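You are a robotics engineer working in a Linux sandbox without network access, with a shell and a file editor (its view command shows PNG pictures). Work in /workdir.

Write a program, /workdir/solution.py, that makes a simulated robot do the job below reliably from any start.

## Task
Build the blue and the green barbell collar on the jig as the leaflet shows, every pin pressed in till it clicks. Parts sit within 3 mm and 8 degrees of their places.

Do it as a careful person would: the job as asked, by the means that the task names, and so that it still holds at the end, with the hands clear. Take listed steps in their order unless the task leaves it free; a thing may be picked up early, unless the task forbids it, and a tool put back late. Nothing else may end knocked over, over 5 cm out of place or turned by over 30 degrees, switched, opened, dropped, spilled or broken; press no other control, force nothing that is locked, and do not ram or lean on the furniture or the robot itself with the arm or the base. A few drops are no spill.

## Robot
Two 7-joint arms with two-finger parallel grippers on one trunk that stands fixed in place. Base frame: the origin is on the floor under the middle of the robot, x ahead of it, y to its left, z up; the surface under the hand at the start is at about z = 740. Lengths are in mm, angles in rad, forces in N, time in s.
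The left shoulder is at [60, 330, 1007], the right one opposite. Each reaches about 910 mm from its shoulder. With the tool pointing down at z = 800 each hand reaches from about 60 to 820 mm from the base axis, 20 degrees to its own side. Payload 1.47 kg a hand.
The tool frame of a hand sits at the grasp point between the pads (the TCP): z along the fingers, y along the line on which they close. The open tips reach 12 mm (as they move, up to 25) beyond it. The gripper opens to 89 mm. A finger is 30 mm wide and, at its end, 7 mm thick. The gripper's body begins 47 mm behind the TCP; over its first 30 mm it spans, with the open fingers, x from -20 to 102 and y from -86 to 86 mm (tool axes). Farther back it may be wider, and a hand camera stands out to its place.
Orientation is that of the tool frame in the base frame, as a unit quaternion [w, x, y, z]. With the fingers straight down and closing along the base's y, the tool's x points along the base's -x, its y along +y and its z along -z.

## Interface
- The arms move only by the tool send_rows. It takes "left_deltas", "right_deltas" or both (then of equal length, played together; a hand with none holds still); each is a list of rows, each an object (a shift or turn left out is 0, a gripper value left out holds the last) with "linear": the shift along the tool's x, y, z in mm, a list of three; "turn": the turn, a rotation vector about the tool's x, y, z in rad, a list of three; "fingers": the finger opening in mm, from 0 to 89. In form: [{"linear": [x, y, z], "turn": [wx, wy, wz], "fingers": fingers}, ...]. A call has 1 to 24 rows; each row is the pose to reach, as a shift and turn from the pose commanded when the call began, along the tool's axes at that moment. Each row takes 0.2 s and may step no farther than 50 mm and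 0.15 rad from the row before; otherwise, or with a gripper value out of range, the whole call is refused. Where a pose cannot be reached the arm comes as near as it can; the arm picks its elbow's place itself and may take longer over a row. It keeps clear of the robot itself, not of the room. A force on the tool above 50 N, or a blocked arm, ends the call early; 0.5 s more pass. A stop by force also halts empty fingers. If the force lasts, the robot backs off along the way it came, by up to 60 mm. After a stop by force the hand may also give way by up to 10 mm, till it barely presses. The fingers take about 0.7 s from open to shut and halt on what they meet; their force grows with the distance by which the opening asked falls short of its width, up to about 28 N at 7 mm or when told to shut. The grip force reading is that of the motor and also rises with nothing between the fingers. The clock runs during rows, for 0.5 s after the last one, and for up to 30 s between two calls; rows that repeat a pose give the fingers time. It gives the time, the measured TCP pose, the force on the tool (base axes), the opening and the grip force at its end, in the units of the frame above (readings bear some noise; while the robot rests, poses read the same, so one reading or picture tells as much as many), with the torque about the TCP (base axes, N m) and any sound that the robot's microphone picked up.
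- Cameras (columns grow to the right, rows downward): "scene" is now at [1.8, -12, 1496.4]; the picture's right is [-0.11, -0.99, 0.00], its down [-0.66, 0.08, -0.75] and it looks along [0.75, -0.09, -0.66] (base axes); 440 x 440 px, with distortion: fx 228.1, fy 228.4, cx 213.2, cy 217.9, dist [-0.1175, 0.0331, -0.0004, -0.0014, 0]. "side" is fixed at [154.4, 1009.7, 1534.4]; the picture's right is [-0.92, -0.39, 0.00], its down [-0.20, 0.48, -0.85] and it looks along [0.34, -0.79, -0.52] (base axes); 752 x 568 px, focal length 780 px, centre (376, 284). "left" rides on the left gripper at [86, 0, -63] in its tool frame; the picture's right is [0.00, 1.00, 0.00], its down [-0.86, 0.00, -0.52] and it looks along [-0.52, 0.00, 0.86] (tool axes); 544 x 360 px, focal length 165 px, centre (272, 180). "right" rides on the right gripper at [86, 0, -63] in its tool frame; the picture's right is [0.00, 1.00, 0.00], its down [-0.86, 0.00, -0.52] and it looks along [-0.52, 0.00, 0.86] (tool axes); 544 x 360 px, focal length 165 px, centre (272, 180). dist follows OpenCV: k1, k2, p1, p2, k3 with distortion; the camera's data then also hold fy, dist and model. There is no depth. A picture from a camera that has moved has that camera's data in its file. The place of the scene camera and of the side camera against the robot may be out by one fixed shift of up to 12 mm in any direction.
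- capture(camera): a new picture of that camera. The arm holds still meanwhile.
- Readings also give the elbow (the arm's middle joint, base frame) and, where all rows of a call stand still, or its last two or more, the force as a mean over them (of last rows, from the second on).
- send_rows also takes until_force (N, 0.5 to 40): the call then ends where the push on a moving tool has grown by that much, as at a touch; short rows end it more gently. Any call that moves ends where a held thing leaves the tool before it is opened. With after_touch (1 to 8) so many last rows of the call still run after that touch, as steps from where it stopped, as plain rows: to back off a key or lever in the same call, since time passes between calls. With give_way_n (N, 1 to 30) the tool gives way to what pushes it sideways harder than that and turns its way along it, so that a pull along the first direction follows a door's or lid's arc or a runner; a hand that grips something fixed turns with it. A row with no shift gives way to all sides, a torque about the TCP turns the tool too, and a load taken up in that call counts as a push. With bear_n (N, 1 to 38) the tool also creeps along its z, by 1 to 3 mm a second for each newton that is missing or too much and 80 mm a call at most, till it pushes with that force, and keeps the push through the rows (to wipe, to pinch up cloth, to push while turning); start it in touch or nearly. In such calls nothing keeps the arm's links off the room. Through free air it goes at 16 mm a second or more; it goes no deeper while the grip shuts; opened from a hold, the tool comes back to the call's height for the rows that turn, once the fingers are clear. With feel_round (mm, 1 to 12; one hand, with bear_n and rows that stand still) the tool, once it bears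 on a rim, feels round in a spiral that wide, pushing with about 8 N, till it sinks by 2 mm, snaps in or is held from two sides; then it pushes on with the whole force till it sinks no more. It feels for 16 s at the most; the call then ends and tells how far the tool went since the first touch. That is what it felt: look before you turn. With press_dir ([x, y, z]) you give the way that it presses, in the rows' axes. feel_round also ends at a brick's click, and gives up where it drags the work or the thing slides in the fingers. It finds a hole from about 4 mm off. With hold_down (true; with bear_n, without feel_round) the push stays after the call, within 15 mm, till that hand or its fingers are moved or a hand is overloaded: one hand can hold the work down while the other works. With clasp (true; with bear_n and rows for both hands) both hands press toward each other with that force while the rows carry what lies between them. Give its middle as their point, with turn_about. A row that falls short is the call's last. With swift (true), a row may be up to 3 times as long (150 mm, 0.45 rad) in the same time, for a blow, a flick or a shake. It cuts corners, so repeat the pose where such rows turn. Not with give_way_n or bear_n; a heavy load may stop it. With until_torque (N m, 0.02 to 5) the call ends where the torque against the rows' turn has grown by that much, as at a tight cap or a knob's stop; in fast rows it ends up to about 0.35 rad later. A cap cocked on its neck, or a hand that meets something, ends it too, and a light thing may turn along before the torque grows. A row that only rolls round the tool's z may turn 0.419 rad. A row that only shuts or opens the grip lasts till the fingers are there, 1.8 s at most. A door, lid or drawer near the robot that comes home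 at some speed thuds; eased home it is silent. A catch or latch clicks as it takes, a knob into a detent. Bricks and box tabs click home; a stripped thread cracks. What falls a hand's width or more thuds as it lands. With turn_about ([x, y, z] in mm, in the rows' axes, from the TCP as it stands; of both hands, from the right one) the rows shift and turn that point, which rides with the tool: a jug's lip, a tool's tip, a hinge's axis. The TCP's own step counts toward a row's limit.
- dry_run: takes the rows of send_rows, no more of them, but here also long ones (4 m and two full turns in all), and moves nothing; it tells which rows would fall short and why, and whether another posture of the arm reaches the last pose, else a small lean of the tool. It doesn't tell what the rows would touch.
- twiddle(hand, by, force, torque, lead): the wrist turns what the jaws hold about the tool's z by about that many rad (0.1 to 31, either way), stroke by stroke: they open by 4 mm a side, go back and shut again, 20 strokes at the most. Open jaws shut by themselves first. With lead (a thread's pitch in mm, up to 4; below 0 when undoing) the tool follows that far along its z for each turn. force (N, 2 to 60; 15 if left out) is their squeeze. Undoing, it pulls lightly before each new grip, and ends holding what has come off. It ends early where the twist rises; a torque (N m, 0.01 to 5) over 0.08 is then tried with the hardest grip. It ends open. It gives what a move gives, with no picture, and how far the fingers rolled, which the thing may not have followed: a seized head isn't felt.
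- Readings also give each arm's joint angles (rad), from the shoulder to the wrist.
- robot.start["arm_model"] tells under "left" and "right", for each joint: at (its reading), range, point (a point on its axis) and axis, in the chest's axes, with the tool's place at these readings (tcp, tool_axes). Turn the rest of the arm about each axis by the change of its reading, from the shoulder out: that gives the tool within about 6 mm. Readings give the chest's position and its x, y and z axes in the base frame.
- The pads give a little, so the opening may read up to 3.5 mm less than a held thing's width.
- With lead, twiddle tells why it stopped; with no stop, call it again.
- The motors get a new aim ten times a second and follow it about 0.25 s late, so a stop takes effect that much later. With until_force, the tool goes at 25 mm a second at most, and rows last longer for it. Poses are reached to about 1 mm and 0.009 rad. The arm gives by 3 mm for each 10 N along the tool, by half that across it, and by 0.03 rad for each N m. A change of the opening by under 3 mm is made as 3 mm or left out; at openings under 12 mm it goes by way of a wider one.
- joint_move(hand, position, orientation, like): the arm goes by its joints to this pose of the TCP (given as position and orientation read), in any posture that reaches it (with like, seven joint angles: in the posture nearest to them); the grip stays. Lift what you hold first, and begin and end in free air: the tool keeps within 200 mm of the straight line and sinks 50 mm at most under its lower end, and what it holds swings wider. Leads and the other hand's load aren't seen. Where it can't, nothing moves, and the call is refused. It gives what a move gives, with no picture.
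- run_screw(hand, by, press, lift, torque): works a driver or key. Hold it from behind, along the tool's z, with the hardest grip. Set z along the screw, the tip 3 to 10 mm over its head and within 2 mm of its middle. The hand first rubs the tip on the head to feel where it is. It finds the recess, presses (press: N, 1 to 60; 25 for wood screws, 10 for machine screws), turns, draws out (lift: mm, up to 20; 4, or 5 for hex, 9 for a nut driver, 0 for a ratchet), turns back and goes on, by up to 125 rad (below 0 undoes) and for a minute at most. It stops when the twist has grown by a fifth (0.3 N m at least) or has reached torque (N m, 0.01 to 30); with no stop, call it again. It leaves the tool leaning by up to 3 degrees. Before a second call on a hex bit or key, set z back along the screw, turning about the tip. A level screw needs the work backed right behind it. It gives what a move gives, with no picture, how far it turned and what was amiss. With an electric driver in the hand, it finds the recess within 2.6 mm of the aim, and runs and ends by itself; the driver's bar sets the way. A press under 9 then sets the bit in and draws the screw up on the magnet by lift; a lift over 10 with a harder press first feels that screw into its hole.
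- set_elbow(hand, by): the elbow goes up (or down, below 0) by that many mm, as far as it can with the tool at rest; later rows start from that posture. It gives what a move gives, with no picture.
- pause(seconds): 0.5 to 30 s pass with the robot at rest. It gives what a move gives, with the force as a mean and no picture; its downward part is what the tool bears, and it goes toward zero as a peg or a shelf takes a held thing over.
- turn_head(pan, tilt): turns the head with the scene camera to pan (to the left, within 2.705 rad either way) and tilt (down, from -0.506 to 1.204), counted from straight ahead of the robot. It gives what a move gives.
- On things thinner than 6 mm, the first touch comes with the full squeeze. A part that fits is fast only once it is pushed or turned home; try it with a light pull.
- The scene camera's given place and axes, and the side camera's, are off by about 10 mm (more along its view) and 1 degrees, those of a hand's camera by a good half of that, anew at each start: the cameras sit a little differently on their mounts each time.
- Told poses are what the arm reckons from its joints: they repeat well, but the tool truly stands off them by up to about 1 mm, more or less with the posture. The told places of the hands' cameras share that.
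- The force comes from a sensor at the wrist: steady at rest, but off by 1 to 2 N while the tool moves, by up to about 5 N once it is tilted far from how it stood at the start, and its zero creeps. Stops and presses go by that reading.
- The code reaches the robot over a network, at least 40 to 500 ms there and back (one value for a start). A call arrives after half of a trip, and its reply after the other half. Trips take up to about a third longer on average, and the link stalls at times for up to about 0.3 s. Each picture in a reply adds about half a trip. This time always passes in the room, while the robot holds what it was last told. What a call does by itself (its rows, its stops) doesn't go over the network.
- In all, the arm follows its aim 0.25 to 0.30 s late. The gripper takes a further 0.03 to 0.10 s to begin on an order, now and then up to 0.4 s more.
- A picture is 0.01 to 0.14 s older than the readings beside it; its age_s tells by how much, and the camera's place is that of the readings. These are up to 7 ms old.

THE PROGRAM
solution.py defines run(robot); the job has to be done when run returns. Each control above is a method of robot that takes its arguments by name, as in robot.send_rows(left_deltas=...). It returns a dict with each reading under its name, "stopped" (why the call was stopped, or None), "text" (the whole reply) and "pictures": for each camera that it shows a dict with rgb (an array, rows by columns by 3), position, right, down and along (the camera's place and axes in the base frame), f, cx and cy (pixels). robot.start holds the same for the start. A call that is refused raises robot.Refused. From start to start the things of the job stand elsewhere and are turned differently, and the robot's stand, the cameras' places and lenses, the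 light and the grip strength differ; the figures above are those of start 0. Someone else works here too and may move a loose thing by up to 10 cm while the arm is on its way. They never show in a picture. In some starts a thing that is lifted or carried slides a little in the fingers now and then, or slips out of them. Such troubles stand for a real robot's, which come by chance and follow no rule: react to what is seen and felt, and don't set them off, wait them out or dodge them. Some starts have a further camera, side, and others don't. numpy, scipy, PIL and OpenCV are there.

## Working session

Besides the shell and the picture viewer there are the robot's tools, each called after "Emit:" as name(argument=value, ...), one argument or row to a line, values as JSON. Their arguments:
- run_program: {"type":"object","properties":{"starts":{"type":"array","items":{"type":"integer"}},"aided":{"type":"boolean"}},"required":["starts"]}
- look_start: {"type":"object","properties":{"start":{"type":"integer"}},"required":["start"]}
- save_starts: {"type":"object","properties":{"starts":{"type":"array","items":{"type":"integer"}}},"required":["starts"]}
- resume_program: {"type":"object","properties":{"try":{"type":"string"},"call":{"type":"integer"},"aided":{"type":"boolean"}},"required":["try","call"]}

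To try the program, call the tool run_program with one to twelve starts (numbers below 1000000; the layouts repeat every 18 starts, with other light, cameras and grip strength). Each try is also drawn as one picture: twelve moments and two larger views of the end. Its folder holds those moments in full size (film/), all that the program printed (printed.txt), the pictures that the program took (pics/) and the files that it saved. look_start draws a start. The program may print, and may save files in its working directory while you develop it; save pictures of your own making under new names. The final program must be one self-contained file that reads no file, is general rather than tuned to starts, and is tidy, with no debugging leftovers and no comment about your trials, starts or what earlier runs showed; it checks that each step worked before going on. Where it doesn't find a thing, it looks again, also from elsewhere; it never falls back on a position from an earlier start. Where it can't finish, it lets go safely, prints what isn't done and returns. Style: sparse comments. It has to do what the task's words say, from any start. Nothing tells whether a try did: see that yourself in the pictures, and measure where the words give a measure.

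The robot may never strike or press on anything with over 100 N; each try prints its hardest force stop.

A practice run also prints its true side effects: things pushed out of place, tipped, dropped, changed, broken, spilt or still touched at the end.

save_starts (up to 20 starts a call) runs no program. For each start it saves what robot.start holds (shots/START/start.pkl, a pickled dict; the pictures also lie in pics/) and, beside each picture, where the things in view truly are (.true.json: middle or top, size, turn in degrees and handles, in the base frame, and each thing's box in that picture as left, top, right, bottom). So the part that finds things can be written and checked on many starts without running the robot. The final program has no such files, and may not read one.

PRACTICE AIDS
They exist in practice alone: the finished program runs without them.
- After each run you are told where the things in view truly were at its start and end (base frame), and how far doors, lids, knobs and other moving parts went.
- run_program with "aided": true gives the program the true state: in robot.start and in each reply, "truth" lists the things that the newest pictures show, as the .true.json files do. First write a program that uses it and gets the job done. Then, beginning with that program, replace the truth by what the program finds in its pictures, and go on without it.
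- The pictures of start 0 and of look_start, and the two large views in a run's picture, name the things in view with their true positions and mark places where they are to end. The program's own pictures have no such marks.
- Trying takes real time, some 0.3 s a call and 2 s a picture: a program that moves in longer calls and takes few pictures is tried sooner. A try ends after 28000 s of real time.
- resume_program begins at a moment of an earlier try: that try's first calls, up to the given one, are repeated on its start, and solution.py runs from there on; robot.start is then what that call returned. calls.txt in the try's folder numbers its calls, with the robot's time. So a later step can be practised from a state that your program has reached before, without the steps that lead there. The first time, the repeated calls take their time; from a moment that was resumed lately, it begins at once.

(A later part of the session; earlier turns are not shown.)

```bash
cd /workdir; cat src/e_room.py src/f_bench.py
```

```text
# ---------------------------------------------------------------- room to move

RING = np.c_[np.vstack([(0, 0), polar(1, np.arange(0, 360, 45))]), np.zeros(9)]
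BODY = np.vstack([lattice(*[np.linspace(a, b, int((b - a) / 14) + 2) for a, b in block]) for block in (
    ((-38, 38), (-55, 55), (-160, -53)), ((38, 102), (-50, 50), (-95, -47)),
    ((-90, -38), (-35, 35), (-170, -110)), ((-48, 48), (-48, 48), (-290, -160)))])
BODY = BODY[np.unique(np.r_[ConvexHull(BODY).vertices, np.nonzero(BODY[:, 2] > -70)[0], np.arange(0, len(BODY), 3)])]
FINGER = lattice(np.linspace(-16, 16, 11), (0, .5, 1), np.r_[0:20:3, 20:76:7])


def finger_points(gap):
    wide, share, back = FINGER.T
    points = np.c_[wide, gap / 2 + share * np.interp(back, (0, 36, 58, 75), (7, 21.5, 40, 42)), fingertip(gap) - back]
    return np.vstack([points, points * (1, -1, 1)])


class Relief:
    """The heights of the table and of the things on it, on a 1 mm grid."""
    CORNER, SIZE = np.array([100, -850]), np.array([1100, 1700])

    def __init__(self, ground, things):
        heights = ground.copy()
        for thing in things:
            points = moved(thing.pose, np.vstack([thing.solid.skin, thing.solid.points]))
            np.maximum.at(heights, self.cells(points), np.float32(points[:, 2]))
        self.fine = cv2.morphologyEx(heights, cv2.MORPH_CLOSE, np.ones((5, 5), np.uint8))
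        self.coarse = cv2.dilate(self.fine, np.ones((17, 17), np.uint8))

    def cells(self, points):
        cells = np.rint(points[..., :2] - self.CORNER).astype(int).clip(0, self.SIZE - 1)
        return cells[..., 0], cells[..., 1]

    def above(self, points, margin=None):
        """How high the points are above what is under them, or within the margin of that."""
        if margin is None:
            return float((points[:, 2] - self.coarse[self.cells(points)]).min())
        return float((points[:, 2] - self.fine[self.cells(points + margin * RING[:, None])]).min())

    def room(self, pose, gap):
        """How far the fingers keep from things as they come down to the pose; below 0 if the hand does not fit."""
        body, fingers, room = moved(pose, BODY), moved(pose, finger_points(gap)), -1
        for margin in (0, 1, 2, 3, 4.5, 6):
            if self.above(fingers, margin) < 0:
                break
            room = margin
        if room < 0 or self.above(body) > 6:
            return room
        return 0 if self.above(body, 4) > 3 else -1

    def route(self, arm, chain, points, floor):
        """Stances from the first to the last of the chain that keep the points above the floor and clear of things."""
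        start, end = chain
        routes = []
        for back in (0, 40, 90, 150, 220):
            ends = [start, end] if back == 0 else [start, start - np.r_[back, np.zeros(5)], end - np.r_[back, np.zeros(5)], end]
            steps = [start] + [step for a, b in zip(ends, ends[1:]) for step in steps_between(a, b, 12)]
            clouds = [moved(pose_of(step), points) for step in steps]
            level = max(step[2] + 10 - min(self.above(cloud), cloud[:, 2].min() - floor) for step, cloud in zip(steps, clouds))
            raised = [np.r_[step[:2], max(step[2], level), step[3:]] for step in ends]
            path = [step for a, b in zip(raised, raised[1:]) for step in steps_between(a, b)]
            stiff = sum(arm.stretch(pose_of(step)) > 646 or arm.stretch(pose_of(step)) < 200 for step in path)
            routes.append((level + .3 * back + 40 * stiff, back, raised))
            if level < min(start[2], end[2]) + 10 and not stiff:
                break
        return [start] + min(routes)[2] + [end]


def gaze(target, distance, yaw, pitch):
    """A tool pose whose camera has the target in clear view, ahead of the fingers."""
    slant = np.interp(distance, (110, 170), (.08, .35))
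    sight = CAMERA[:3, 3] + distance * np.array([-np.sin(slant), 0, np.cos(slant)])
    return shift(target) @ turn(yaw * Z) @ DOWN @ turn(pitch * Y) @ shift(-sight)


# ---------------------------------------------------------------- what is on the table

JAWS = tuple(SLOTS)
KINDS = {'blue': JAWS, 'green': JAWS, 'red': ('lever',)}
RESTS = {kind: SOLIDS[kind].rests() for kind in JAWS + ('lever', 'pad')}
RESTS['pin'] = [shift(5.97 * Z) @ turn(rad(-84) * Y)]


class Bench:
    """The table with the jig, the rack, the leaflet, the loose parts and the fitted ones."""
    SIDES, FRONT, BACK = 440, -290, 320
    LEAN = turn(rad(60) * X)

    def __init__(self, jig_pose):
        self.jig = Thing('jig', '', jig_pose)
        self.rack = Thing('rack', 'wood', jig_pose @ shift((0, -188, -PLATE)))
        self.leaflet, self.loose, self.fitted, self.hints, self.floor = None, [], [], [], None

    @property
    def table(self):
        return self.jig.pose[2, 3] - PLATE

    @property
    def things(self):
        return [thing for thing in (self.jig, self.rack, self.leaflet) if thing] + self.loose + self.fitted

    def spot(self, x, y):
        """A point on the table, given in the jig's axes."""
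        return moved(self.jig.pose, np.array([x, y, -PLATE]))

    def ground(self):
        """Heights to keep above: the table, whatever stands beside it, and the wall behind."""
        key = self.leaflet is None, round(self.table, 1)
        if self.floor is None or self.floor[0] != key:
            x, y = (start + np.arange(count, dtype=np.float32) for start, count in zip(Relief.CORNER, Relief.SIZE))
            aside, away = (a * x[:, None] + b * y + c for a, b, _, c in inv(self.jig.pose)[:2])
            slope = ((away - 62) * 1.75).clip(0, 280) * ((abs(aside) > self.SIDES + 20) | (abs(aside) < 300) & key[0])
            heights = np.maximum.reduce([slope, 70 * (abs(aside) > self.SIDES + 20), 700 * (away > self.BACK)])
            self.floor = key, np.float32(self.table + heights)
        return self.floor[1]

    def relief(self, *left_out):
        return Relief(self.ground(), [thing for thing in self.things if thing not in left_out])

    def find_leaflet(self, views):
        row = Thing('leaflet row', '', None)
        stances = [self.jig.pose @ flat(0, 0, -PLATE, rad(degrees)) @ self.LEAN for degrees in range(-8, 9, 2)]
        _, row.pose = max((match(views, EdgeCue(), row.solid, stances, self.spot(*place), 24, 3)[0]
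                           for place in lattice(range(-120, 121, 40), (105, 145, 185))), key=lambda found: found[0])
        share, count = fit_pose(row, views, [self.jig], (6, 4, 3, 2))
        LOG('leaflet', share, count, (inv(self.jig.pose) @ row.pose)[:3, 3], bearing((inv(self.jig.pose) @ row.pose)[:3, 0]))
        if share > .4:
            self.leaflet = Thing('leaflet', '', row.pose)

    def level_at(self, point):
        """The height of the jig's plate or else of the table there."""
        x, y, _ = moved(inv(self.jig.pose), point)
        return self.table + PLATE * (abs(x) < 140 and -78 < y < 62)

    def patches(self, view, colour):
        """Places on the table where the view shows that colour and no known thing accounts for it, with their areas."""
        known = [thing for thing in self.things if thing.colour == colour or thing.kind == 'leaflet']
        mask = np.uint8(view.material(colour) > .5) & ~view.cover(known, 4) & ~view.gripper_mask()
        _, _, stats, centres = cv2.connectedComponentsWithStats(cv2.morphologyEx(mask, cv2.MORPH_OPEN, round_kernel(1)))
        for pixels, centre in zip(stats[1:, 4], centres[1:]):
            spot = view.ray_to(centre, self.table + 15)
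            x, y, _ = moved(inv(self.jig.pose), spot)
            distance = norm(spot - view.camera[:3, 3])
            if abs(x) < self.SIDES and self.FRONT < y < self.BACK and distance < 480 and pixels * (distance / view.focal) ** 2 > 200:
                yield pixels, spot

    def best_views(self, views, spot, radius, count=3):
        """The views that show most of the surroundings of the spot, from nearest."""
        ring = spot + radius * RING
        worth = [view.sees(ring, view.cover([self.leaflet] if self.leaflet else [], 0)) ** 2 / norm(spot - view.camera[:3, 3]) for view in views]
        return [views[k] for k in np.argsort(worth)[::-1][:count] if worth[k] > .3 * max(worth)]

    def agreement(self, thing, views):
        """How well the thing's outline fits the patches of its colour."""
        inside, around = [], []
        for view in views:
            like, free = view.material(thing.colour), view.gripper_mask() == 0
            free &= view.cover([other for other in self.things[3:] if other is not thing], 2) == 0
            core, wider = view.cover([thing], 0) > 0, view.cover([thing], 4) > 0
            inside.append(like[core & free])
            around.append(like[wider & ~core & free])
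        inside, around = np.concatenate(inside), np.concatenate(around)
        return inside.mean() - around.mean() if min(len(inside), len(around)) > 30 else 0

    def identify(self, views, spot, colour):
        """The part of that colour that lies at the spot, if one fits there."""
        views, best = self.best_views(views, spot, 35), (0, None)
        for toppled in (False, True):
            guesses = []
            for kind in KINDS[colour]:
                for rest in RESTS[kind][1:] if toppled else RESTS[kind][:1]:
                    stances = [flat(0, 0, self.level_at(spot), rad(degrees)) @ rest for degrees in range(0, 360, 10)]
                    guesses += [(score, Thing(kind, colour, pose))
                                for score, pose in match(views, OutlineCue(colour), SOLIDS[kind], stances, spot, 36)[:2]]
            for score, thing in sorted(guesses, key=lambda guess: -guess[0])[:4]:
                share, _ = fit_pose(thing, views, self.things, (5, 4, 3, 2, 2))
                agreement = self.agreement(thing, views)
                best = max(best, (share * agreement, thing), key=lambda pair: pair[0])
            if best[0] > .55:
                break
        return best[1] if best[0] > .4 else None

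    def discover(self, views):
        """Adds the coloured parts that the views show and that are not yet known."""
        for colour in KINDS:
            tried = []
            while True:
                patches = [patch for view in views for patch in self.patches(view, colour)
                           if all(norm(patch[1] - spot) > 25 for spot in tried)]
                if not patches:
                    break
                tried.append(max(patches, key=lambda patch: patch[0])[1])
                thing = self.identify(views, tried[-1], colour)
                LOG('patch', colour, tried[-1], thing and (thing.kind, thing.pose[2, 2].round(1)))
                if thing:
                    self.loose.append(thing)

    def glints(self, views, on_jig=False):
        """Places where the views agree on something small and colourless that is not yet known, the clearest first."""
        centre = self.spot(0, 0) + (4 + PLATE * on_jig) * Z
        cells = centre + lattice(range(-450, 451, 2), range(-450, 451, 2), [0]).reshape(451, 451, 3)
        total, places = 0, []
        for view in views:
            free = 1 - view.cover(self.things[on_jig:], 3)
            layers, known = view.ground(np.dstack([view.material('steel') * free, free]), centre, 450, 2)
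            total = total + layers * (known * (200 / norm(cells - view.camera[:3, 3], axis=2)) ** 3)[..., None]
        x, y, _ = moved(inv(self.jig.pose), cells).transpose(2, 0, 1)
        within = (abs(x) < 140) & (y > -78) & (y < 62) if on_jig else (abs(x) < self.SIDES - 15) & (y > self.FRONT + 18) & (y < self.BACK - 20)
        peaks = cv2.GaussianBlur(np.float32(total[..., 0] / (total[..., 1] + .08) * within), (0, 0), 3.5)
        while peaks.max() > .3:
            places.append((peaks.max(), cells[np.unravel_index(peaks.argmax(), peaks.shape)]))
            peaks[norm(cells - places[-1][1], axis=2) < 28] = 0
        return places

    def identify_pin(self, views, spot):
        """The pin that lies at the spot in these close views, if there is one."""
        level = self.level_at(spot)
        stances = [flat(0, 0, level, rad(degrees)) @ RESTS['pin'][0] for degrees in range(0, 360, 8)]
        others = [thing for thing in self.things if thing is not self.jig or level == self.table]
        found = match(views, DetailCue(others), SOLIDS['pin'], stances, spot, 34, 1)
        reverse = [guess for guess in found if guess[1][:3, 2] @ found[0][1][:3, 2] < -.8]
        guesses = []
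        for score, pose in found[:2] + reverse[:1]:
            pin = Thing('pin', 'steel', pose)
            fit_pose(pin, views, self.things, (3, 2, 2), (2, 2, 1e-3, 1e-5, 1e-5, .1))
            guesses.append((3 * score + support(pin, views, self.things)[0] - 2 * pin.overlap(self.things), pin))
        worth, pin = max(guesses, key=lambda guess: guess[0])
        LOG('pin', spot, [round(guess[0], 2) for guess in guesses], pin.middle, SHOW(views[0], [pin], 'pin'))
        return pin if worth > .8 else None

    def refresh(self, view):
        """Forgets the coloured parts that have left their places in the view, and adds those that have turned up."""
        for thing in [thing for thing in self.loose if thing.colour in KINDS]:
            hidden = view.cover([other for other in self.things[1:] if other is not thing and other.middle[2] > thing.middle[2] - 8], 0)
            if norm(thing.middle - view.camera[:3, 3]) < 300 and view.sees(moved(thing.pose, thing.solid.skin[::9]), hidden) > .6:
                if self.agreement(thing, [view]) < .3:
                    LOG('gone', thing.kind, thing.middle, self.agreement(thing, [view]), SHOW(view, [thing], 'gone'))
                    self.loose.remove(thing)
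        self.discover([view])

    def anchor(self, view, load):
        """Corrects the view's place by what it shows of the jig and of the parts on it."""
        def put(slip):
            view.slip = slip.copy()
        near = [thing for thing in self.fitted if thing.kind in JAWS and norm(thing.middle - view.camera[:3, 3]) < 220]
        return adjust(put, (1.5, 1.5, 1), [(view, thing) for thing in [self.jig] + near], self.things + load, (4, 3, 2, 2))
```

```bash
cd /workdir; cat src/g_plan.py src/h_scout.py
```

```text
# ---------------------------------------------------------------- grips and plans

Grip = namedtuple('Grip', 'tool width cost')
Plan = namedtuple('Plan', 'cost arm grip opening goal final')
Sweep = namedtuple('Sweep', 'cost arm tool way')
CROWDING = {-1: np.inf, 0: 7, 1: 3.5, 2: 1.7, 3: .7, 4.5: .2, 6: 0}


def pinches(corner, along, width, lean, cost):
    """The two grips that close across a level direction, leaning towards it, with the fingers' lowest corner there."""
    way = np.sin(lean) * along - np.cos(lean) * Z
    place = corner + 16 * (np.cos(lean) * along + np.sin(lean) * Z) - fingertip(width) * way
    for closing in (np.cross(Z, along), np.cross(along, Z)):
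        yield Grip(frame(np.c_[np.cross(closing, way), closing, way], place), width, cost)


def spread_below(depth, lean):
    """From where to where, seen from their lowest corner, leaning fingers touch a wall that they overlap by depth."""
    return 1 - depth * np.tan(lean), min(31 * np.cos(lean), depth / (np.tan(lean) + 1e-6))


def jaw_grips(kind):
    for aside, (low, lean), way in itertools.product(
            (0, 7, -7, 14, -14, 21, -21), ((23.5, 0), (23.5, 8), (23.5, 15), (23.5, 21), (14, 15), (14, 28), (14, 38)), (1, -1)):
        first, last = spread_below(TOP - low, rad(lean))
        inner = np.sqrt(BORE ** 2 - ((last - first) / 2) ** 2)
        out = np.r_[polar(1, SLOTS[kind] + aside), 0]
        along = way * np.cross(Z, out)
        if lean or way > 0:
            yield from pinches(out * (inner + RIM) / 2 - along * (first + last) / 2 + low * Z, along, RIM - inner, rad(lean),
                               lean / 12 + (aside / 10) ** 2 + (low < 20))


def lever_grips():
    for lean, way in itertools.product((0, 8, 15, 22, 30, 38), (1, -1)):
        if lean == 0 and way < 0:
            continue
        low = 8.5 - lean / 7
        first, last = spread_below(HALF - low, rad(lean))
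        out = np.r_[unit(HANDLE[3] - HANDLE[2]), 0]
        for beyond in (1, 3, 5):
            corner = np.r_[HANDLE[2], low] + out * (beyond - first if way > 0 else beyond + last)
            yield from pinches(corner, way * out, 9.1, rad(lean), lean / 10 + beyond / 4)
        for degrees in range(-45, 61, 15):
            out = np.r_[polar(1, degrees), 0]
            yield from pinches(np.r_[EYE, low] + out * (-4 - first if way > 0 else last - 4), way * out, 17, rad(lean), 3 + lean / 10)


def pad_grips():
    for lean, way in ((0, 1), (10, 1), (10, -1), (18, 1), (18, -1)):
        yield from pinches(np.array([-way * 15 * np.cos(rad(lean)), 1, 29 - lean / 5]), way * X, 8, rad(lean), lean / 8)


def pin_grips():
    """Grips on a lying pin. Those on its head that lean towards its tip can stand it upright."""
    lying, grips = RESTS['pin'][0], []
    head = moved(lying, HEAD / 2 * Z)
    for lean, way in [(lean, 1) for lean in (0, 10, 20, 24, 28, 32, 42, 47, 52)] + [(lean, -1) for lean in (0, 10, 20, 30, 40)]:
        inset = (head[2] - .4) * np.tan(rad(45 - lean))
        for farther in (0, 11, -5) if lean == 0 else (0,):
            corner = np.array([head[0] - way * (inset + farther), 0, .4])
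            grips += pinches(corner, way * X, 11.8, rad(lean), min(abs(lean - 24), abs(lean - 47) + 8, 16) / 8 + (farther < 0))
    for lean, way, x in ((0, 1, 4), (0, 1, 12), (0, 1, 19), (20, 1, 10), (35, 1, 16), (35, -1, 20)):
        grips += pinches(np.array([x, 0, .4]), way * X, 5.7, rad(lean), 2 + x / 12)
    return [grip._replace(tool=inv(lying) @ grip.tool) for grip in grips]


def clear_grips(kind, grips):
    """Those grips whose fingers meet nothing of the thing before they are shut on it. Hiding it behind them costs."""
    solid = SOLIDS[kind]
    return [grip._replace(cost=grip.cost + max(0, -moved(inv(grip.tool), solid.middle)[0] - 15) / 12) for grip in grips
            if not any(solid.holds(moved(grip.tool, finger_points(grip.width + more))).any() for more in (2.5, 8))]


GRIPS = {kind: clear_grips(kind, grips) for kind, grips in
         [(kind, jaw_grips(kind)) for kind in JAWS] + [('lever', lever_grips()), ('pad', pad_grips()), ('pin', pin_grips())]}


class Task:
    """One part to fit. It hovers over one of its alike goals and comes in from aside.

    A pin or a pad is let go 'proud' mm above its goal in the part of the 'base' task, and then pressed home."""

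    def __init__(self, name, kind, colour, goals, hover, aside=0 * X, proud=0, base=None):
        self.name, self.kind, self.colour, self.goals = name, kind, colour, goals
        self.hover, self.aside, self.proud, self.base = hover, aside, proud, base
        self.thing, self.done = None, False

    def true_to_base(self, goal):
        """The goal, shifted as far as its base stands off."""
        if self.base is None:
            return goal
        return frame(goal[:3, :3], moved(self.base.thing.pose @ inv(self.base.goals[0]), goal[:3, 3]))


def list_tasks(jig):
    """The leaflet's steps, each for the blue collar on the left boss and the green one on the right."""
    collars = {'blue': jig.pose @ shift(-70 * X), 'green': jig.pose @ shift(70 * X)}
    parts, pins, pads = {}, [], []
    for kind, level, hover, aside in (('hinge jaw', 0, 30, (0, 0)), ('catch jaw', 0, 47, (-1, -1.7)),
                                      ('lever jaw', 0, 47, (1, -1.7)), ('lever', 19.3, 28, (0, -1.5))):
        for colour, pose in collars.items():
            parts[colour, kind] = Task(f'{kind} of the {colour} collar', kind, 'red' if kind == 'lever' else colour,
                                       [pose @ shift(level * Z)], hover, pose[:3, :2] @ aside)
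    for colour, pose in collars.items():
        for kind, hole, level in (('lever', EYE, 38.8), ('catch jaw', KNUCKLES[0], TOP), ('lever jaw', KNUCKLES[1], TOP)):
            goals = [pose @ flat(*hole, level, rad(degrees)) for degrees in range(0, 360, 10)]
            pins.append(Task(f'pin of the {colour} {kind}', 'pin', 'steel', goals, 39, proud=14, base=parts[colour, kind]))
        for kind, degrees in SLOTS.items():
            goal = pose @ turn(rad(degrees - 90) * Z) @ shift(28.8 * Y)
            pads.append(Task(f'pad of the {colour} {kind}', 'pad', 'black', [goal], 46, -.7 * goal[:3, 1], 16, parts[colour, kind]))
    return list(parts.values()) + pins + pads


def effort(arm, tool, lift=45):
    """How hard it is for the arm to reach the pose from above."""
    if tool[2, 2] > -.4:
        return np.inf
    return max(arm.strain(tool), arm.strain(shift(lift * Z) @ tool)) + max(0, -arm.sign * tool[1, 3] - 180) / 50


def shunned(arm, tool, failures):
    """A cost for coming near the poses in which that arm has failed."""
    return sum(8 * np.exp(-(norm((tool - pose)[:3] * (30, 30, 30, 1)) / 18) ** 2) for who, pose in failures if who is arm)


class Planner:
    """Chooses the arm and the grip that take a thing to its goal, if need be by way of a free place on the table."""

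    def __init__(self, bench, arms, task, thing, failures):
        self.bench, self.task, self.thing, self.failures = bench, task, thing, failures
        self.around, self.without = bench.relief(), bench.relief(thing)
        self.firm = bench.relief(*[other for other in bench.loose if other.kind == 'pin' and other is not thing])
        choices = list(itertools.product(arms, GRIPS[thing.kind]))
        self.choices = [(arm, grip, self.fittings(arm, grip)) for arm, grip in choices]
        self.picks = [self.pick_cost(arm, grip) for arm, grip in choices]

    def put_cost(self, arm, grip, pose):
        tool = pose @ grip.tool
        cost = effort(arm, tool)
        return cost if cost == np.inf else cost + CROWDING[self.without.room(tool, grip.width + 6)] / 2

    def pick_cost(self, arm, grip):
        """The cost of taking the thing so, and the opening for it. Pins nearby may be nudged."""
        tool = self.thing.pose @ grip.tool
        cost = effort(arm, tool) + grip.cost
        if cost == np.inf:
            return cost, 0
        return min((cost + (grip.width + 16 - opening) / 8
                    + min(CROWDING[self.around.room(tool, opening)], CROWDING[self.firm.room(tool, opening)] + 4), opening)
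                   for opening in grip.width + np.array([16, 12, 8]))

    def fittings(self, arm, grip, spare=0):
        """The goals that the grip can take the thing to, but for the spare height, with their costs."""
        costs = [self.put_cost(arm, grip, shift((self.task.proud + spare) * Z) @ goal) for goal in self.task.goals]
        return [(cost, goal, True) for cost, goal in zip(costs, self.task.goals) if cost < np.inf]

    def free_places(self):
        """Poses on the table with room all round from which the thing can go on to its goal, with their costs."""
        bench, solid, spots, chosen, places = self.bench, self.thing.solid, [], [], []
        room = cv2.distanceTransform(np.uint8(self.without.fine < bench.table + 1), cv2.DIST_L2, 5)
        for x, y in lattice(range(-340, 341, 20), range(-200, 101, 20)):
            spot = bench.spot(x, y)
            free = min(room[self.without.cells(spot)], y - bench.FRONT - 20, *[norm(spot - hint) - 25 for hint in bench.hints])
            if free > solid.radius + 12:
                cost = max(0, solid.radius + 50 - free) / 10 + norm(spot - self.thing.middle) / 200 + abs(spot[0] - 520) / 150
                spots.append((cost, x > 0, spot))
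        onward = sorted(((grip.cost + min(cost for cost, _, _ in fittings), arm, grip)
                         for arm, grip, fittings in self.choices if fittings), key=lambda option: option[0])[:16]
        for cost, side, spot in sorted(spots, key=lambda option: option[0]):
            if all(norm(spot - other) > 70 for _, other in chosen) and sum(side == other for other, _ in chosen) < 3:
                chosen.append((side, spot))
                for degrees in range(0, 360, 30):
                    pose = turn(rad(degrees) * Z) @ RESTS[self.thing.kind][0]
                    pose = shift(spot - moved(pose, solid.middle) * (1, 1, 0)) @ pose
                    more = min([extra + self.put_cost(arm, grip, pose) for extra, arm, grip in onward] + [50])
                    places.append((4 + cost + more, pose))
        return places

    def stagings(self, arm, grip, spare=0):
        return [(cost + self.put_cost(arm, grip, shift(spare * Z) @ pose), pose, False) for cost, pose in self.free_places]

    def plans(self, cost, arm, grip, opening, deliveries):
        return [Plan(cost + more + shunned(arm, pose @ grip.tool, self.failures), arm, grip, opening, pose, final)
                for more, pose, final in deliveries if cost + more < np.inf]

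    def plan(self):
        """The best way to take the thing from where it lies."""
        picks = sorted(((cost + shunned(arm, self.thing.pose @ grip.tool, self.failures), arm, grip, opening, fittings)
                        for (cost, opening), (arm, grip, fittings) in zip(self.picks, self.choices)), key=lambda pick: pick[0])
        plans = [plan for pick in picks for plan in self.plans(*pick)]
        if all(plan.cost > 7 for plan in plans):
            plans += [plan for cost, arm, grip, opening, _ in picks[:8]
                      for plan in self.plans(cost, arm, grip, opening, self.stagings(arm, grip))]
        return min(plans, key=lambda plan: plan.cost, default=None)

    def deliver(self, arm, misses):
        """The best place for the thing as it now sits in the fingers, after so many misses at its goal."""
        grip = Grip(inv(arm.held), arm.width, 0)
        plans = self.plans(2.5 * misses, arm, grip, 0, self.fittings(arm, grip, 3))
        if all(plan.cost > 5 for plan in plans):
            plans += self.plans(0, arm, grip, 0, self.stagings(arm, grip, 10))
        return min(plans, key=lambda plan: plan.cost, default=None)


def plan_sweep(bench, arms, pin, failures):
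    """A straight push with the shut fingertips that takes a pin out of a tight or far place."""
    level = pin.pose[2, 3] - RESTS['pin'][0][2, 3]
    relief = bench.relief(*[thing for thing in bench.loose if thing.kind == 'pin'])
    room = cv2.distanceTransform(np.uint8(relief.fine < level + 2), cv2.DIST_L2, 5)
    head, body = moved(pin.pose, HEAD / 2 * Z), moved(pin.pose, pin.solid.hull)
    lengths, tips, pushes, sweeps = np.arange(0, 260, 4), lattice(np.linspace(-15, 15, 9), (-7, 7), [0]), [], []
    for degrees, aside in lattice(range(0, 360, 15), range(-14, 15, 2)):
        axes = (bench.jig.pose @ turn(rad(degrees) * Z))[:3, :3]
        way = axes[:, 1]
        path = np.r_[head[:2], level] + aside * axes[:, 0] + way * (((body - head) @ way).min() - 16 + lengths[:, None])
        margin = np.minimum.accumulate(room[relief.cells(path[:, None] + tips @ axes.T)].min(1))
        ahead = path + 22 * way
        x, y, _ = moved(inv(bench.jig.pose), ahead).T
        free = np.min([room[relief.cells(ahead)], y - bench.FRONT - 40, (bench.SIDES - abs(x)) / 2], 0)
        far = np.min([norm((ahead - arm.shoulder)[:, :2], axis=1) for arm in arms], 0)
        costs = lengths / 70 + 8 / (margin + .1) + (48 - free).clip(0) / 5 + (far - 640).clip(0) / 20 + abs(aside) / 8
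        costs[(margin < 2.9) | (lengths < 30)] = np.inf
        pushes.append((costs.min(), frame(axes, path[0]), way * lengths[costs.argmin()]))
    pushes = [push for push in sorted(pushes, key=lambda push: push[0])[:40] if push[0] < np.inf]
    for (cost, start, way), arm, yaw, lean in itertools.product(pushes, arms, (0, np.pi), rad([0, 15, -15, 28, -28])):
        tool = shift((1 + 7 * abs(np.sin(lean))) * Z) @ start @ turn(yaw * Z) @ turn(lean * X) @ DOWN @ shift(-fingertip(0) * Z)
        cost += 4 * abs(lean) + max(effort(arm, tool), effort(arm, shift(way) @ tool)) + shunned(arm, tool, failures)
        sweeps.append(Sweep(8 + cost, arm, tool, way))
    for sweep in sorted(sweeps, key=lambda sweep: sweep.cost):
        if sweep.cost < np.inf and all(relief.room(shift(share * sweep.way) @ sweep.tool, 0) >= 0 for share in (0, .3, .6, 1)):
            return sweep
    return None


# ---------------------------------------------------------------- the job

# Where a camera looks (to its own side and ahead of the jig's middle), from how far, and its yaw and pitch in degrees.
JIG_VIEWS = ((60, -70, 250, 40, 0), (70, -40, 200, 110, 20), (0, -110, 220, 180, -10), (40, -130, 200, 250, 20),
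             (20, -60, 210, 320, 0), (70, -10, 170, 260, 10), (60, -100, 200, 100, -15))
TABLE_VIEWS = ((80, 60, 230, 35, 5), (290, 110, 230, 35, 0), (310, -40, 210, 60, 15), (290, -190, 210, 60, 15),
               (80, -220, 210, 60, 15))


class Scout:
    """Moves the hands over the table and finds out what lies where."""

    def __init__(self, robot):
        self.link = Link(robot)
        self.arms = [Arm(self.link, side) for side in ('left', 'right')]
        self.bench, self.last = None, None

    @staticmethod
    def outline(arm, gaps):
        """Points on the hand with these openings, and on the thing that it holds, which may slide a little."""
        points = [BODY] + [finger_points(gap)[::3] for gap in gaps]
        for tilt in (-.14, .14) if arm.load else ():
            slid = about(18 * Z, np.r_[3 * Z, tilt * Y]) @ arm.held
            points.append(moved(slid, arm.load.solid.points[::4]))
        return np.vstack(points)

    def way_through(self, arm, poses, gaps):
        """Stances that take the hand over the table through the poses."""
        chain, relief, points = arm.stances(poses), self.bench.relief(), self.outline(arm, gaps)
        return chain[:1] + [stance for leg in zip(chain, chain[1:])
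                            for stance in relief.route(arm, leg, points, self.bench.table + 36)[1:]]

    @staticmethod
    def follow(arm, way, fingers, rest):
        for leg, (start, end) in enumerate(zip(way, way[1:]), 2):
            if leg == len(way) or norm((end - start) * (1, 1, 1, 50, 50, 50)) > 1:
                arm.run([start, end], fingers if leg > 2 else None, rest * (leg == len(way)), 35 if arm.load else 45)

    def park(self, arm):
        """Takes the hand out of the way and gives the arm its usual posture."""
        if not arm.waits:
            with contextlib.suppress(Setback):
                self.follow(arm, self.way_through(arm, [arm.waiting], [arm.gap]), None, 0)
            if arm.pose[2, 3] > self.bench.table + 110:
                arm.unfold()

    def can_reach(self, arm, poses, gaps, sink=0):
        """Whether the arm can go through the poses and then that far down, if need be from its usual posture."""
        self.park(self.arms[arm is self.arms[0]])
        for _ in range(2):
            way = self.way_through(arm, poses, gaps)
            if arm.reaches(way + [way[-1] - np.r_[sink * Z, 0 * Z]]):
                return True
            if arm.waits:
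                break
            self.park(arm)
        return False

    def travel(self, arm, pose, fingers=None, rest=0, sink=0):
        """Takes the hand to the pose; where that lies among things, it feels its way down."""
        gaps = [arm.gap] + [fingers] * (fingers is not None)
        if not self.can_reach(arm, [pose], gaps, sink):
            raise OutOfReach(f'the {arm.side} arm does not reach there')
        depth = max(0, 3 - self.bench.relief().above(moved(pose, self.outline(arm, gaps[-1:]))))
        self.follow(arm, self.way_through(arm, [shift(depth * Z) @ pose], gaps), fingers, rest)
        if depth and arm.run(arm.stances([pose]), rest=rest, stride=5, until_force=5):
            raise Setback('the hand met something')

    def look_at(self, arm, target, distance, yaw, pitch):
        """A view of the target from about that side (0 degrees: from the shoulder), if the arm can take one."""
        relief, options = self.bench.relief(), []
        for farther, tilt, swerve in lattice((0, 15, 35, 60), (0, 8, -8, 16, -16, 28, -28), (0, 25, -25, 60, -60)):
            pose = gaze(target, distance + farther, rad(bearing(target - arm.shoulder) + arm.sign * (yaw + swerve)), rad(pitch + tilt))
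            options.append((farther / 25 + abs(tilt) / 8 + abs(swerve) / 25 + arm.strain(pose), pose))
        poses = (pose for cost, pose in sorted(options, key=lambda option: option[0])
                 if cost < np.inf and relief.above(moved(pose, np.vstack([BODY, finger_points(89)]))) > 16)
        for pose in itertools.islice(poses, 0, 30, 6):
            with contextlib.suppress(Setback):
                self.travel(arm, pose, 89, rest=2)
                return [arm.look()]
        return []

    def tour(self, arm, stops):
        return [view for x, y, *sight in stops for view in self.look_at(arm, self.bench.spot(-arm.sign * x, y), *sight)]

    def find_jig(self):
        """Finds the jig in the first pictures, or else in others from high above the table. Returns the first views."""
        views = [View(arm, self.link.readings['pictures'][arm.side], arm.gap) for arm in self.arms]
        for arm in self.arms[::-1]:
            arm.unfold()
        stances = [flat(0, 0, 740 + PLATE, rad(degrees - 90)) for degrees in range(-21, 22, 3)]
        for arm, yaw in [*itertools.product(self.arms, (60, 150)), (None, None)]:
            found = [match([view], EdgeCue(), SOLIDS['jig'], stances, np.array([600, -50]), 250, 4)[0] for view in views]
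            score, pose = max(found, key=lambda guess: guess[0])
            LOG('jig', score)
            if score > .33:
                self.bench = Bench(pose)
                return views[:2]
            if arm:
                arm.move(flat(440, arm.sign * 90, 1040, rad(arm.sign * yaw)) @ DOWN, rest=2)
                views.append(arm.look())
                arm.move(arm.waiting)
        raise Deadlock('the jig is nowhere to be seen')

    def calibrate(self, arm):
        for swerve in (0, 25, -25):
            jig, rack = self.bench.jig.pose, self.bench.rack.pose
            views = self.tour(arm, [(x, y, distance, yaw + swerve, pitch) for x, y, distance, yaw, pitch in JIG_VIEWS])
            with contextlib.suppress(Setback):
                if len(views) > 3:
                    self.find_mount(arm, views)
                    return views
            arm.mount, self.bench.jig.pose, self.bench.rack.pose = CAMERA, jig, rack
        raise Deadlock(f'the {arm.side} camera could not be calibrated')

    def find_mount(self, arm, views):
        """Finds how the camera sits on the hand, from views of the jig and a touch of its boss."""
        bench = self.bench
        jig, rack, trials = bench.jig, bench.rack, []
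        for height in range(-20, 21, 5):
            arm.mount = shift(height * Z) @ CAMERA
            found = [match([view], EdgeCue(), jig.solid, [jig.pose], jig.middle, 45, 3)[0] for view in views]
            trials.append((sum(score for score, _ in found), height, found))
        _, height, found = max(trials)
        system = np.vstack([np.c_[np.eye(2), -view.tool[:2, :2]] for view in views])
        x, y, *sideways = np.linalg.lstsq(system, np.concatenate([pose[:2, 3] for _, pose in found]))[0]
        arm.mount, step = shift((*sideways, height)) @ CAMERA, shift((x - jig.pose[0, 3], y - jig.pose[1, 3], 0))
        jig.pose, rack.pose = step @ jig.pose, step @ rack.pose
        self.fit_mount(arm, views, 5, (8, 8, 6, 4, 3, 2))
        boss = moved(jig.pose, np.array([-arm.sign * 70, 0, BOSS_TOP + fingertip(0) + 8]))
        pose = flat(*boss, rad(bearing(boss - arm.shoulder) + 180)) @ DOWN
        self.travel(arm, pose, 0)
        arm.settle(pose, .6)
        left = arm.feel(-16 * Z, 4, 2)
        LOG('touch', arm.side, left, jig.pose[:3, 3], arm.pose[:3, 3])
        error = arm.pose[2, 3] - fingertip(0) - BOSS_TOP - jig.pose[2, 3]
        arm.move(shift(20 * Z) @ arm.pose)
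        jig.pose, rack.pose = shift(error * Z) @ jig.pose, shift(error * Z) @ rack.pose
        self.fit_mount(arm, views, 1e-3, (4, 3, 2, 2))

    def fit_mount(self, arm, views, height_spread, reaches):
        jig, rack = self.bench.jig, self.bench.rack
        mount, jig_pose, rack_pose = arm.mount, jig.pose, rack.pose

        def put(numbers):
            arm.mount = mount @ about(0 * X, numbers[:6])
            jig.pose = jig_pose @ flat(*numbers[6:10])
            rack.pose = rack_pose @ flat(*numbers[10:12], numbers[8], numbers[12])
        spread = [8, 8, 8, .02, .02, .02, 10, 10, height_spread, .05, 10, 10, .05]
        share, _ = adjust(put, spread, list(itertools.product(views, (jig, rack))), [jig, rack], reaches)
        LOG('mount', arm.side, share, arm.mount[:3, 3] - CAMERA[:3, 3], jig.pose[:3, 3])
        if share < .5:
            raise Setback('the views do not fit the jig')

    def prepare(self):
        """Finds the jig, calibrates both cameras on it and surveys the table."""
        views = self.find_jig()
        bench, places = self.bench, []
        for arm in self.arms:
            views += self.calibrate(arm) + self.tour(arm, TABLE_VIEWS)
            places.append(bench.jig.pose[:3, 3])
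        self.arms[0].offset = places[1] - places[0]
        bench.find_leaflet(views[:2] + [bench.best_views(views[2:], bench.spot(x, 130), 60, 1)[0] for x in (-110, 110)])
        bench.loose += [Thing('pad', 'black', bench.rack.pose @ shift(((k - 2.5) * PITCH, -.6, 0))) for k in range(6)]
        bench.discover(views)
        bench.hints = [spot for clearness, spot in bench.glints(views)[:8] if clearness > .55]

    # ------------------------------------------------------------ finding a part

    def nearest_arm(self, point):
        return min(self.arms, key=lambda arm: norm(point - arm.shoulder) + 60 * arm.waits)

    def close_up(self, spot):
        """Looks closely at a place where a pin may lie, and notes the pins there."""
        bench, arm = self.bench, self.nearest_arm(spot)
        views = [view for yaw in (60, 170) for view in self.look_at(arm, spot, 100, yaw, 0)]
        bench.loose = [thing for thing in bench.loose if thing.kind != 'pin' or norm(thing.middle - spot) > 40]
        bench.hints = [hint for hint in bench.hints if norm(hint - spot) >= 30]
        for _ in range(3 * bool(views)):
            pin = bench.identify_pin(views, spot)
            if pin is None:
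                break
            pin.rough = norm(pin.middle - spot) > 18
            bench.loose.append(pin)

    def search(self, task, round_):
        """Looks for the task's part: first near where one was last, then all over the table, then from other sides."""
        bench = self.bench
        if round_ == 0 and self.last is not None:
            arm = self.nearest_arm(self.last)
            views = [view for yaw in (50, 180, 300) for view in self.look_at(arm, np.r_[self.last[:2], bench.table], 230, yaw, 0)]
        else:
            stops = [(x, y, distance, yaw + 120 * (round_ > 1), pitch) for x, y, distance, yaw, pitch in TABLE_VIEWS + JIG_VIEWS[1:4]]
            views = [view for arm in sorted(self.arms, key=lambda arm: arm.waits) for view in self.tour(arm, stops)]
        bench.discover(views)
        if task.kind == 'pin':
            glints = bench.glints(views)[:8] + bench.glints(views, True)[:3 * (round_ != 1)]
            LOG('glints', [(round(float(c), 2), spot[:2].round()) for c, spot in glints])
            bench.hints = [spot for clearness, spot in glints if clearness > .55 - .1 * round_]

    def find(self, task):
        bench = self.bench
        for round_ in range(4):
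            for _ in range(12):
                things = [thing for thing in bench.loose if (thing.kind, thing.colour) == (task.kind, task.colour)]
                thing = min(things, key=lambda thing: norm(thing.middle - task.goals[0][:3, 3]) + 999 * thing.rough, default=None)
                if thing and not thing.rough:
                    return thing
                if thing:
                    self.close_up(thing.middle)
                elif task.kind == 'pin' and bench.hints:
                    self.close_up(bench.hints.pop(0))
            if round_ < 3:
                self.search(task, round_)
        raise Deadlock('its part is nowhere to be seen')
```

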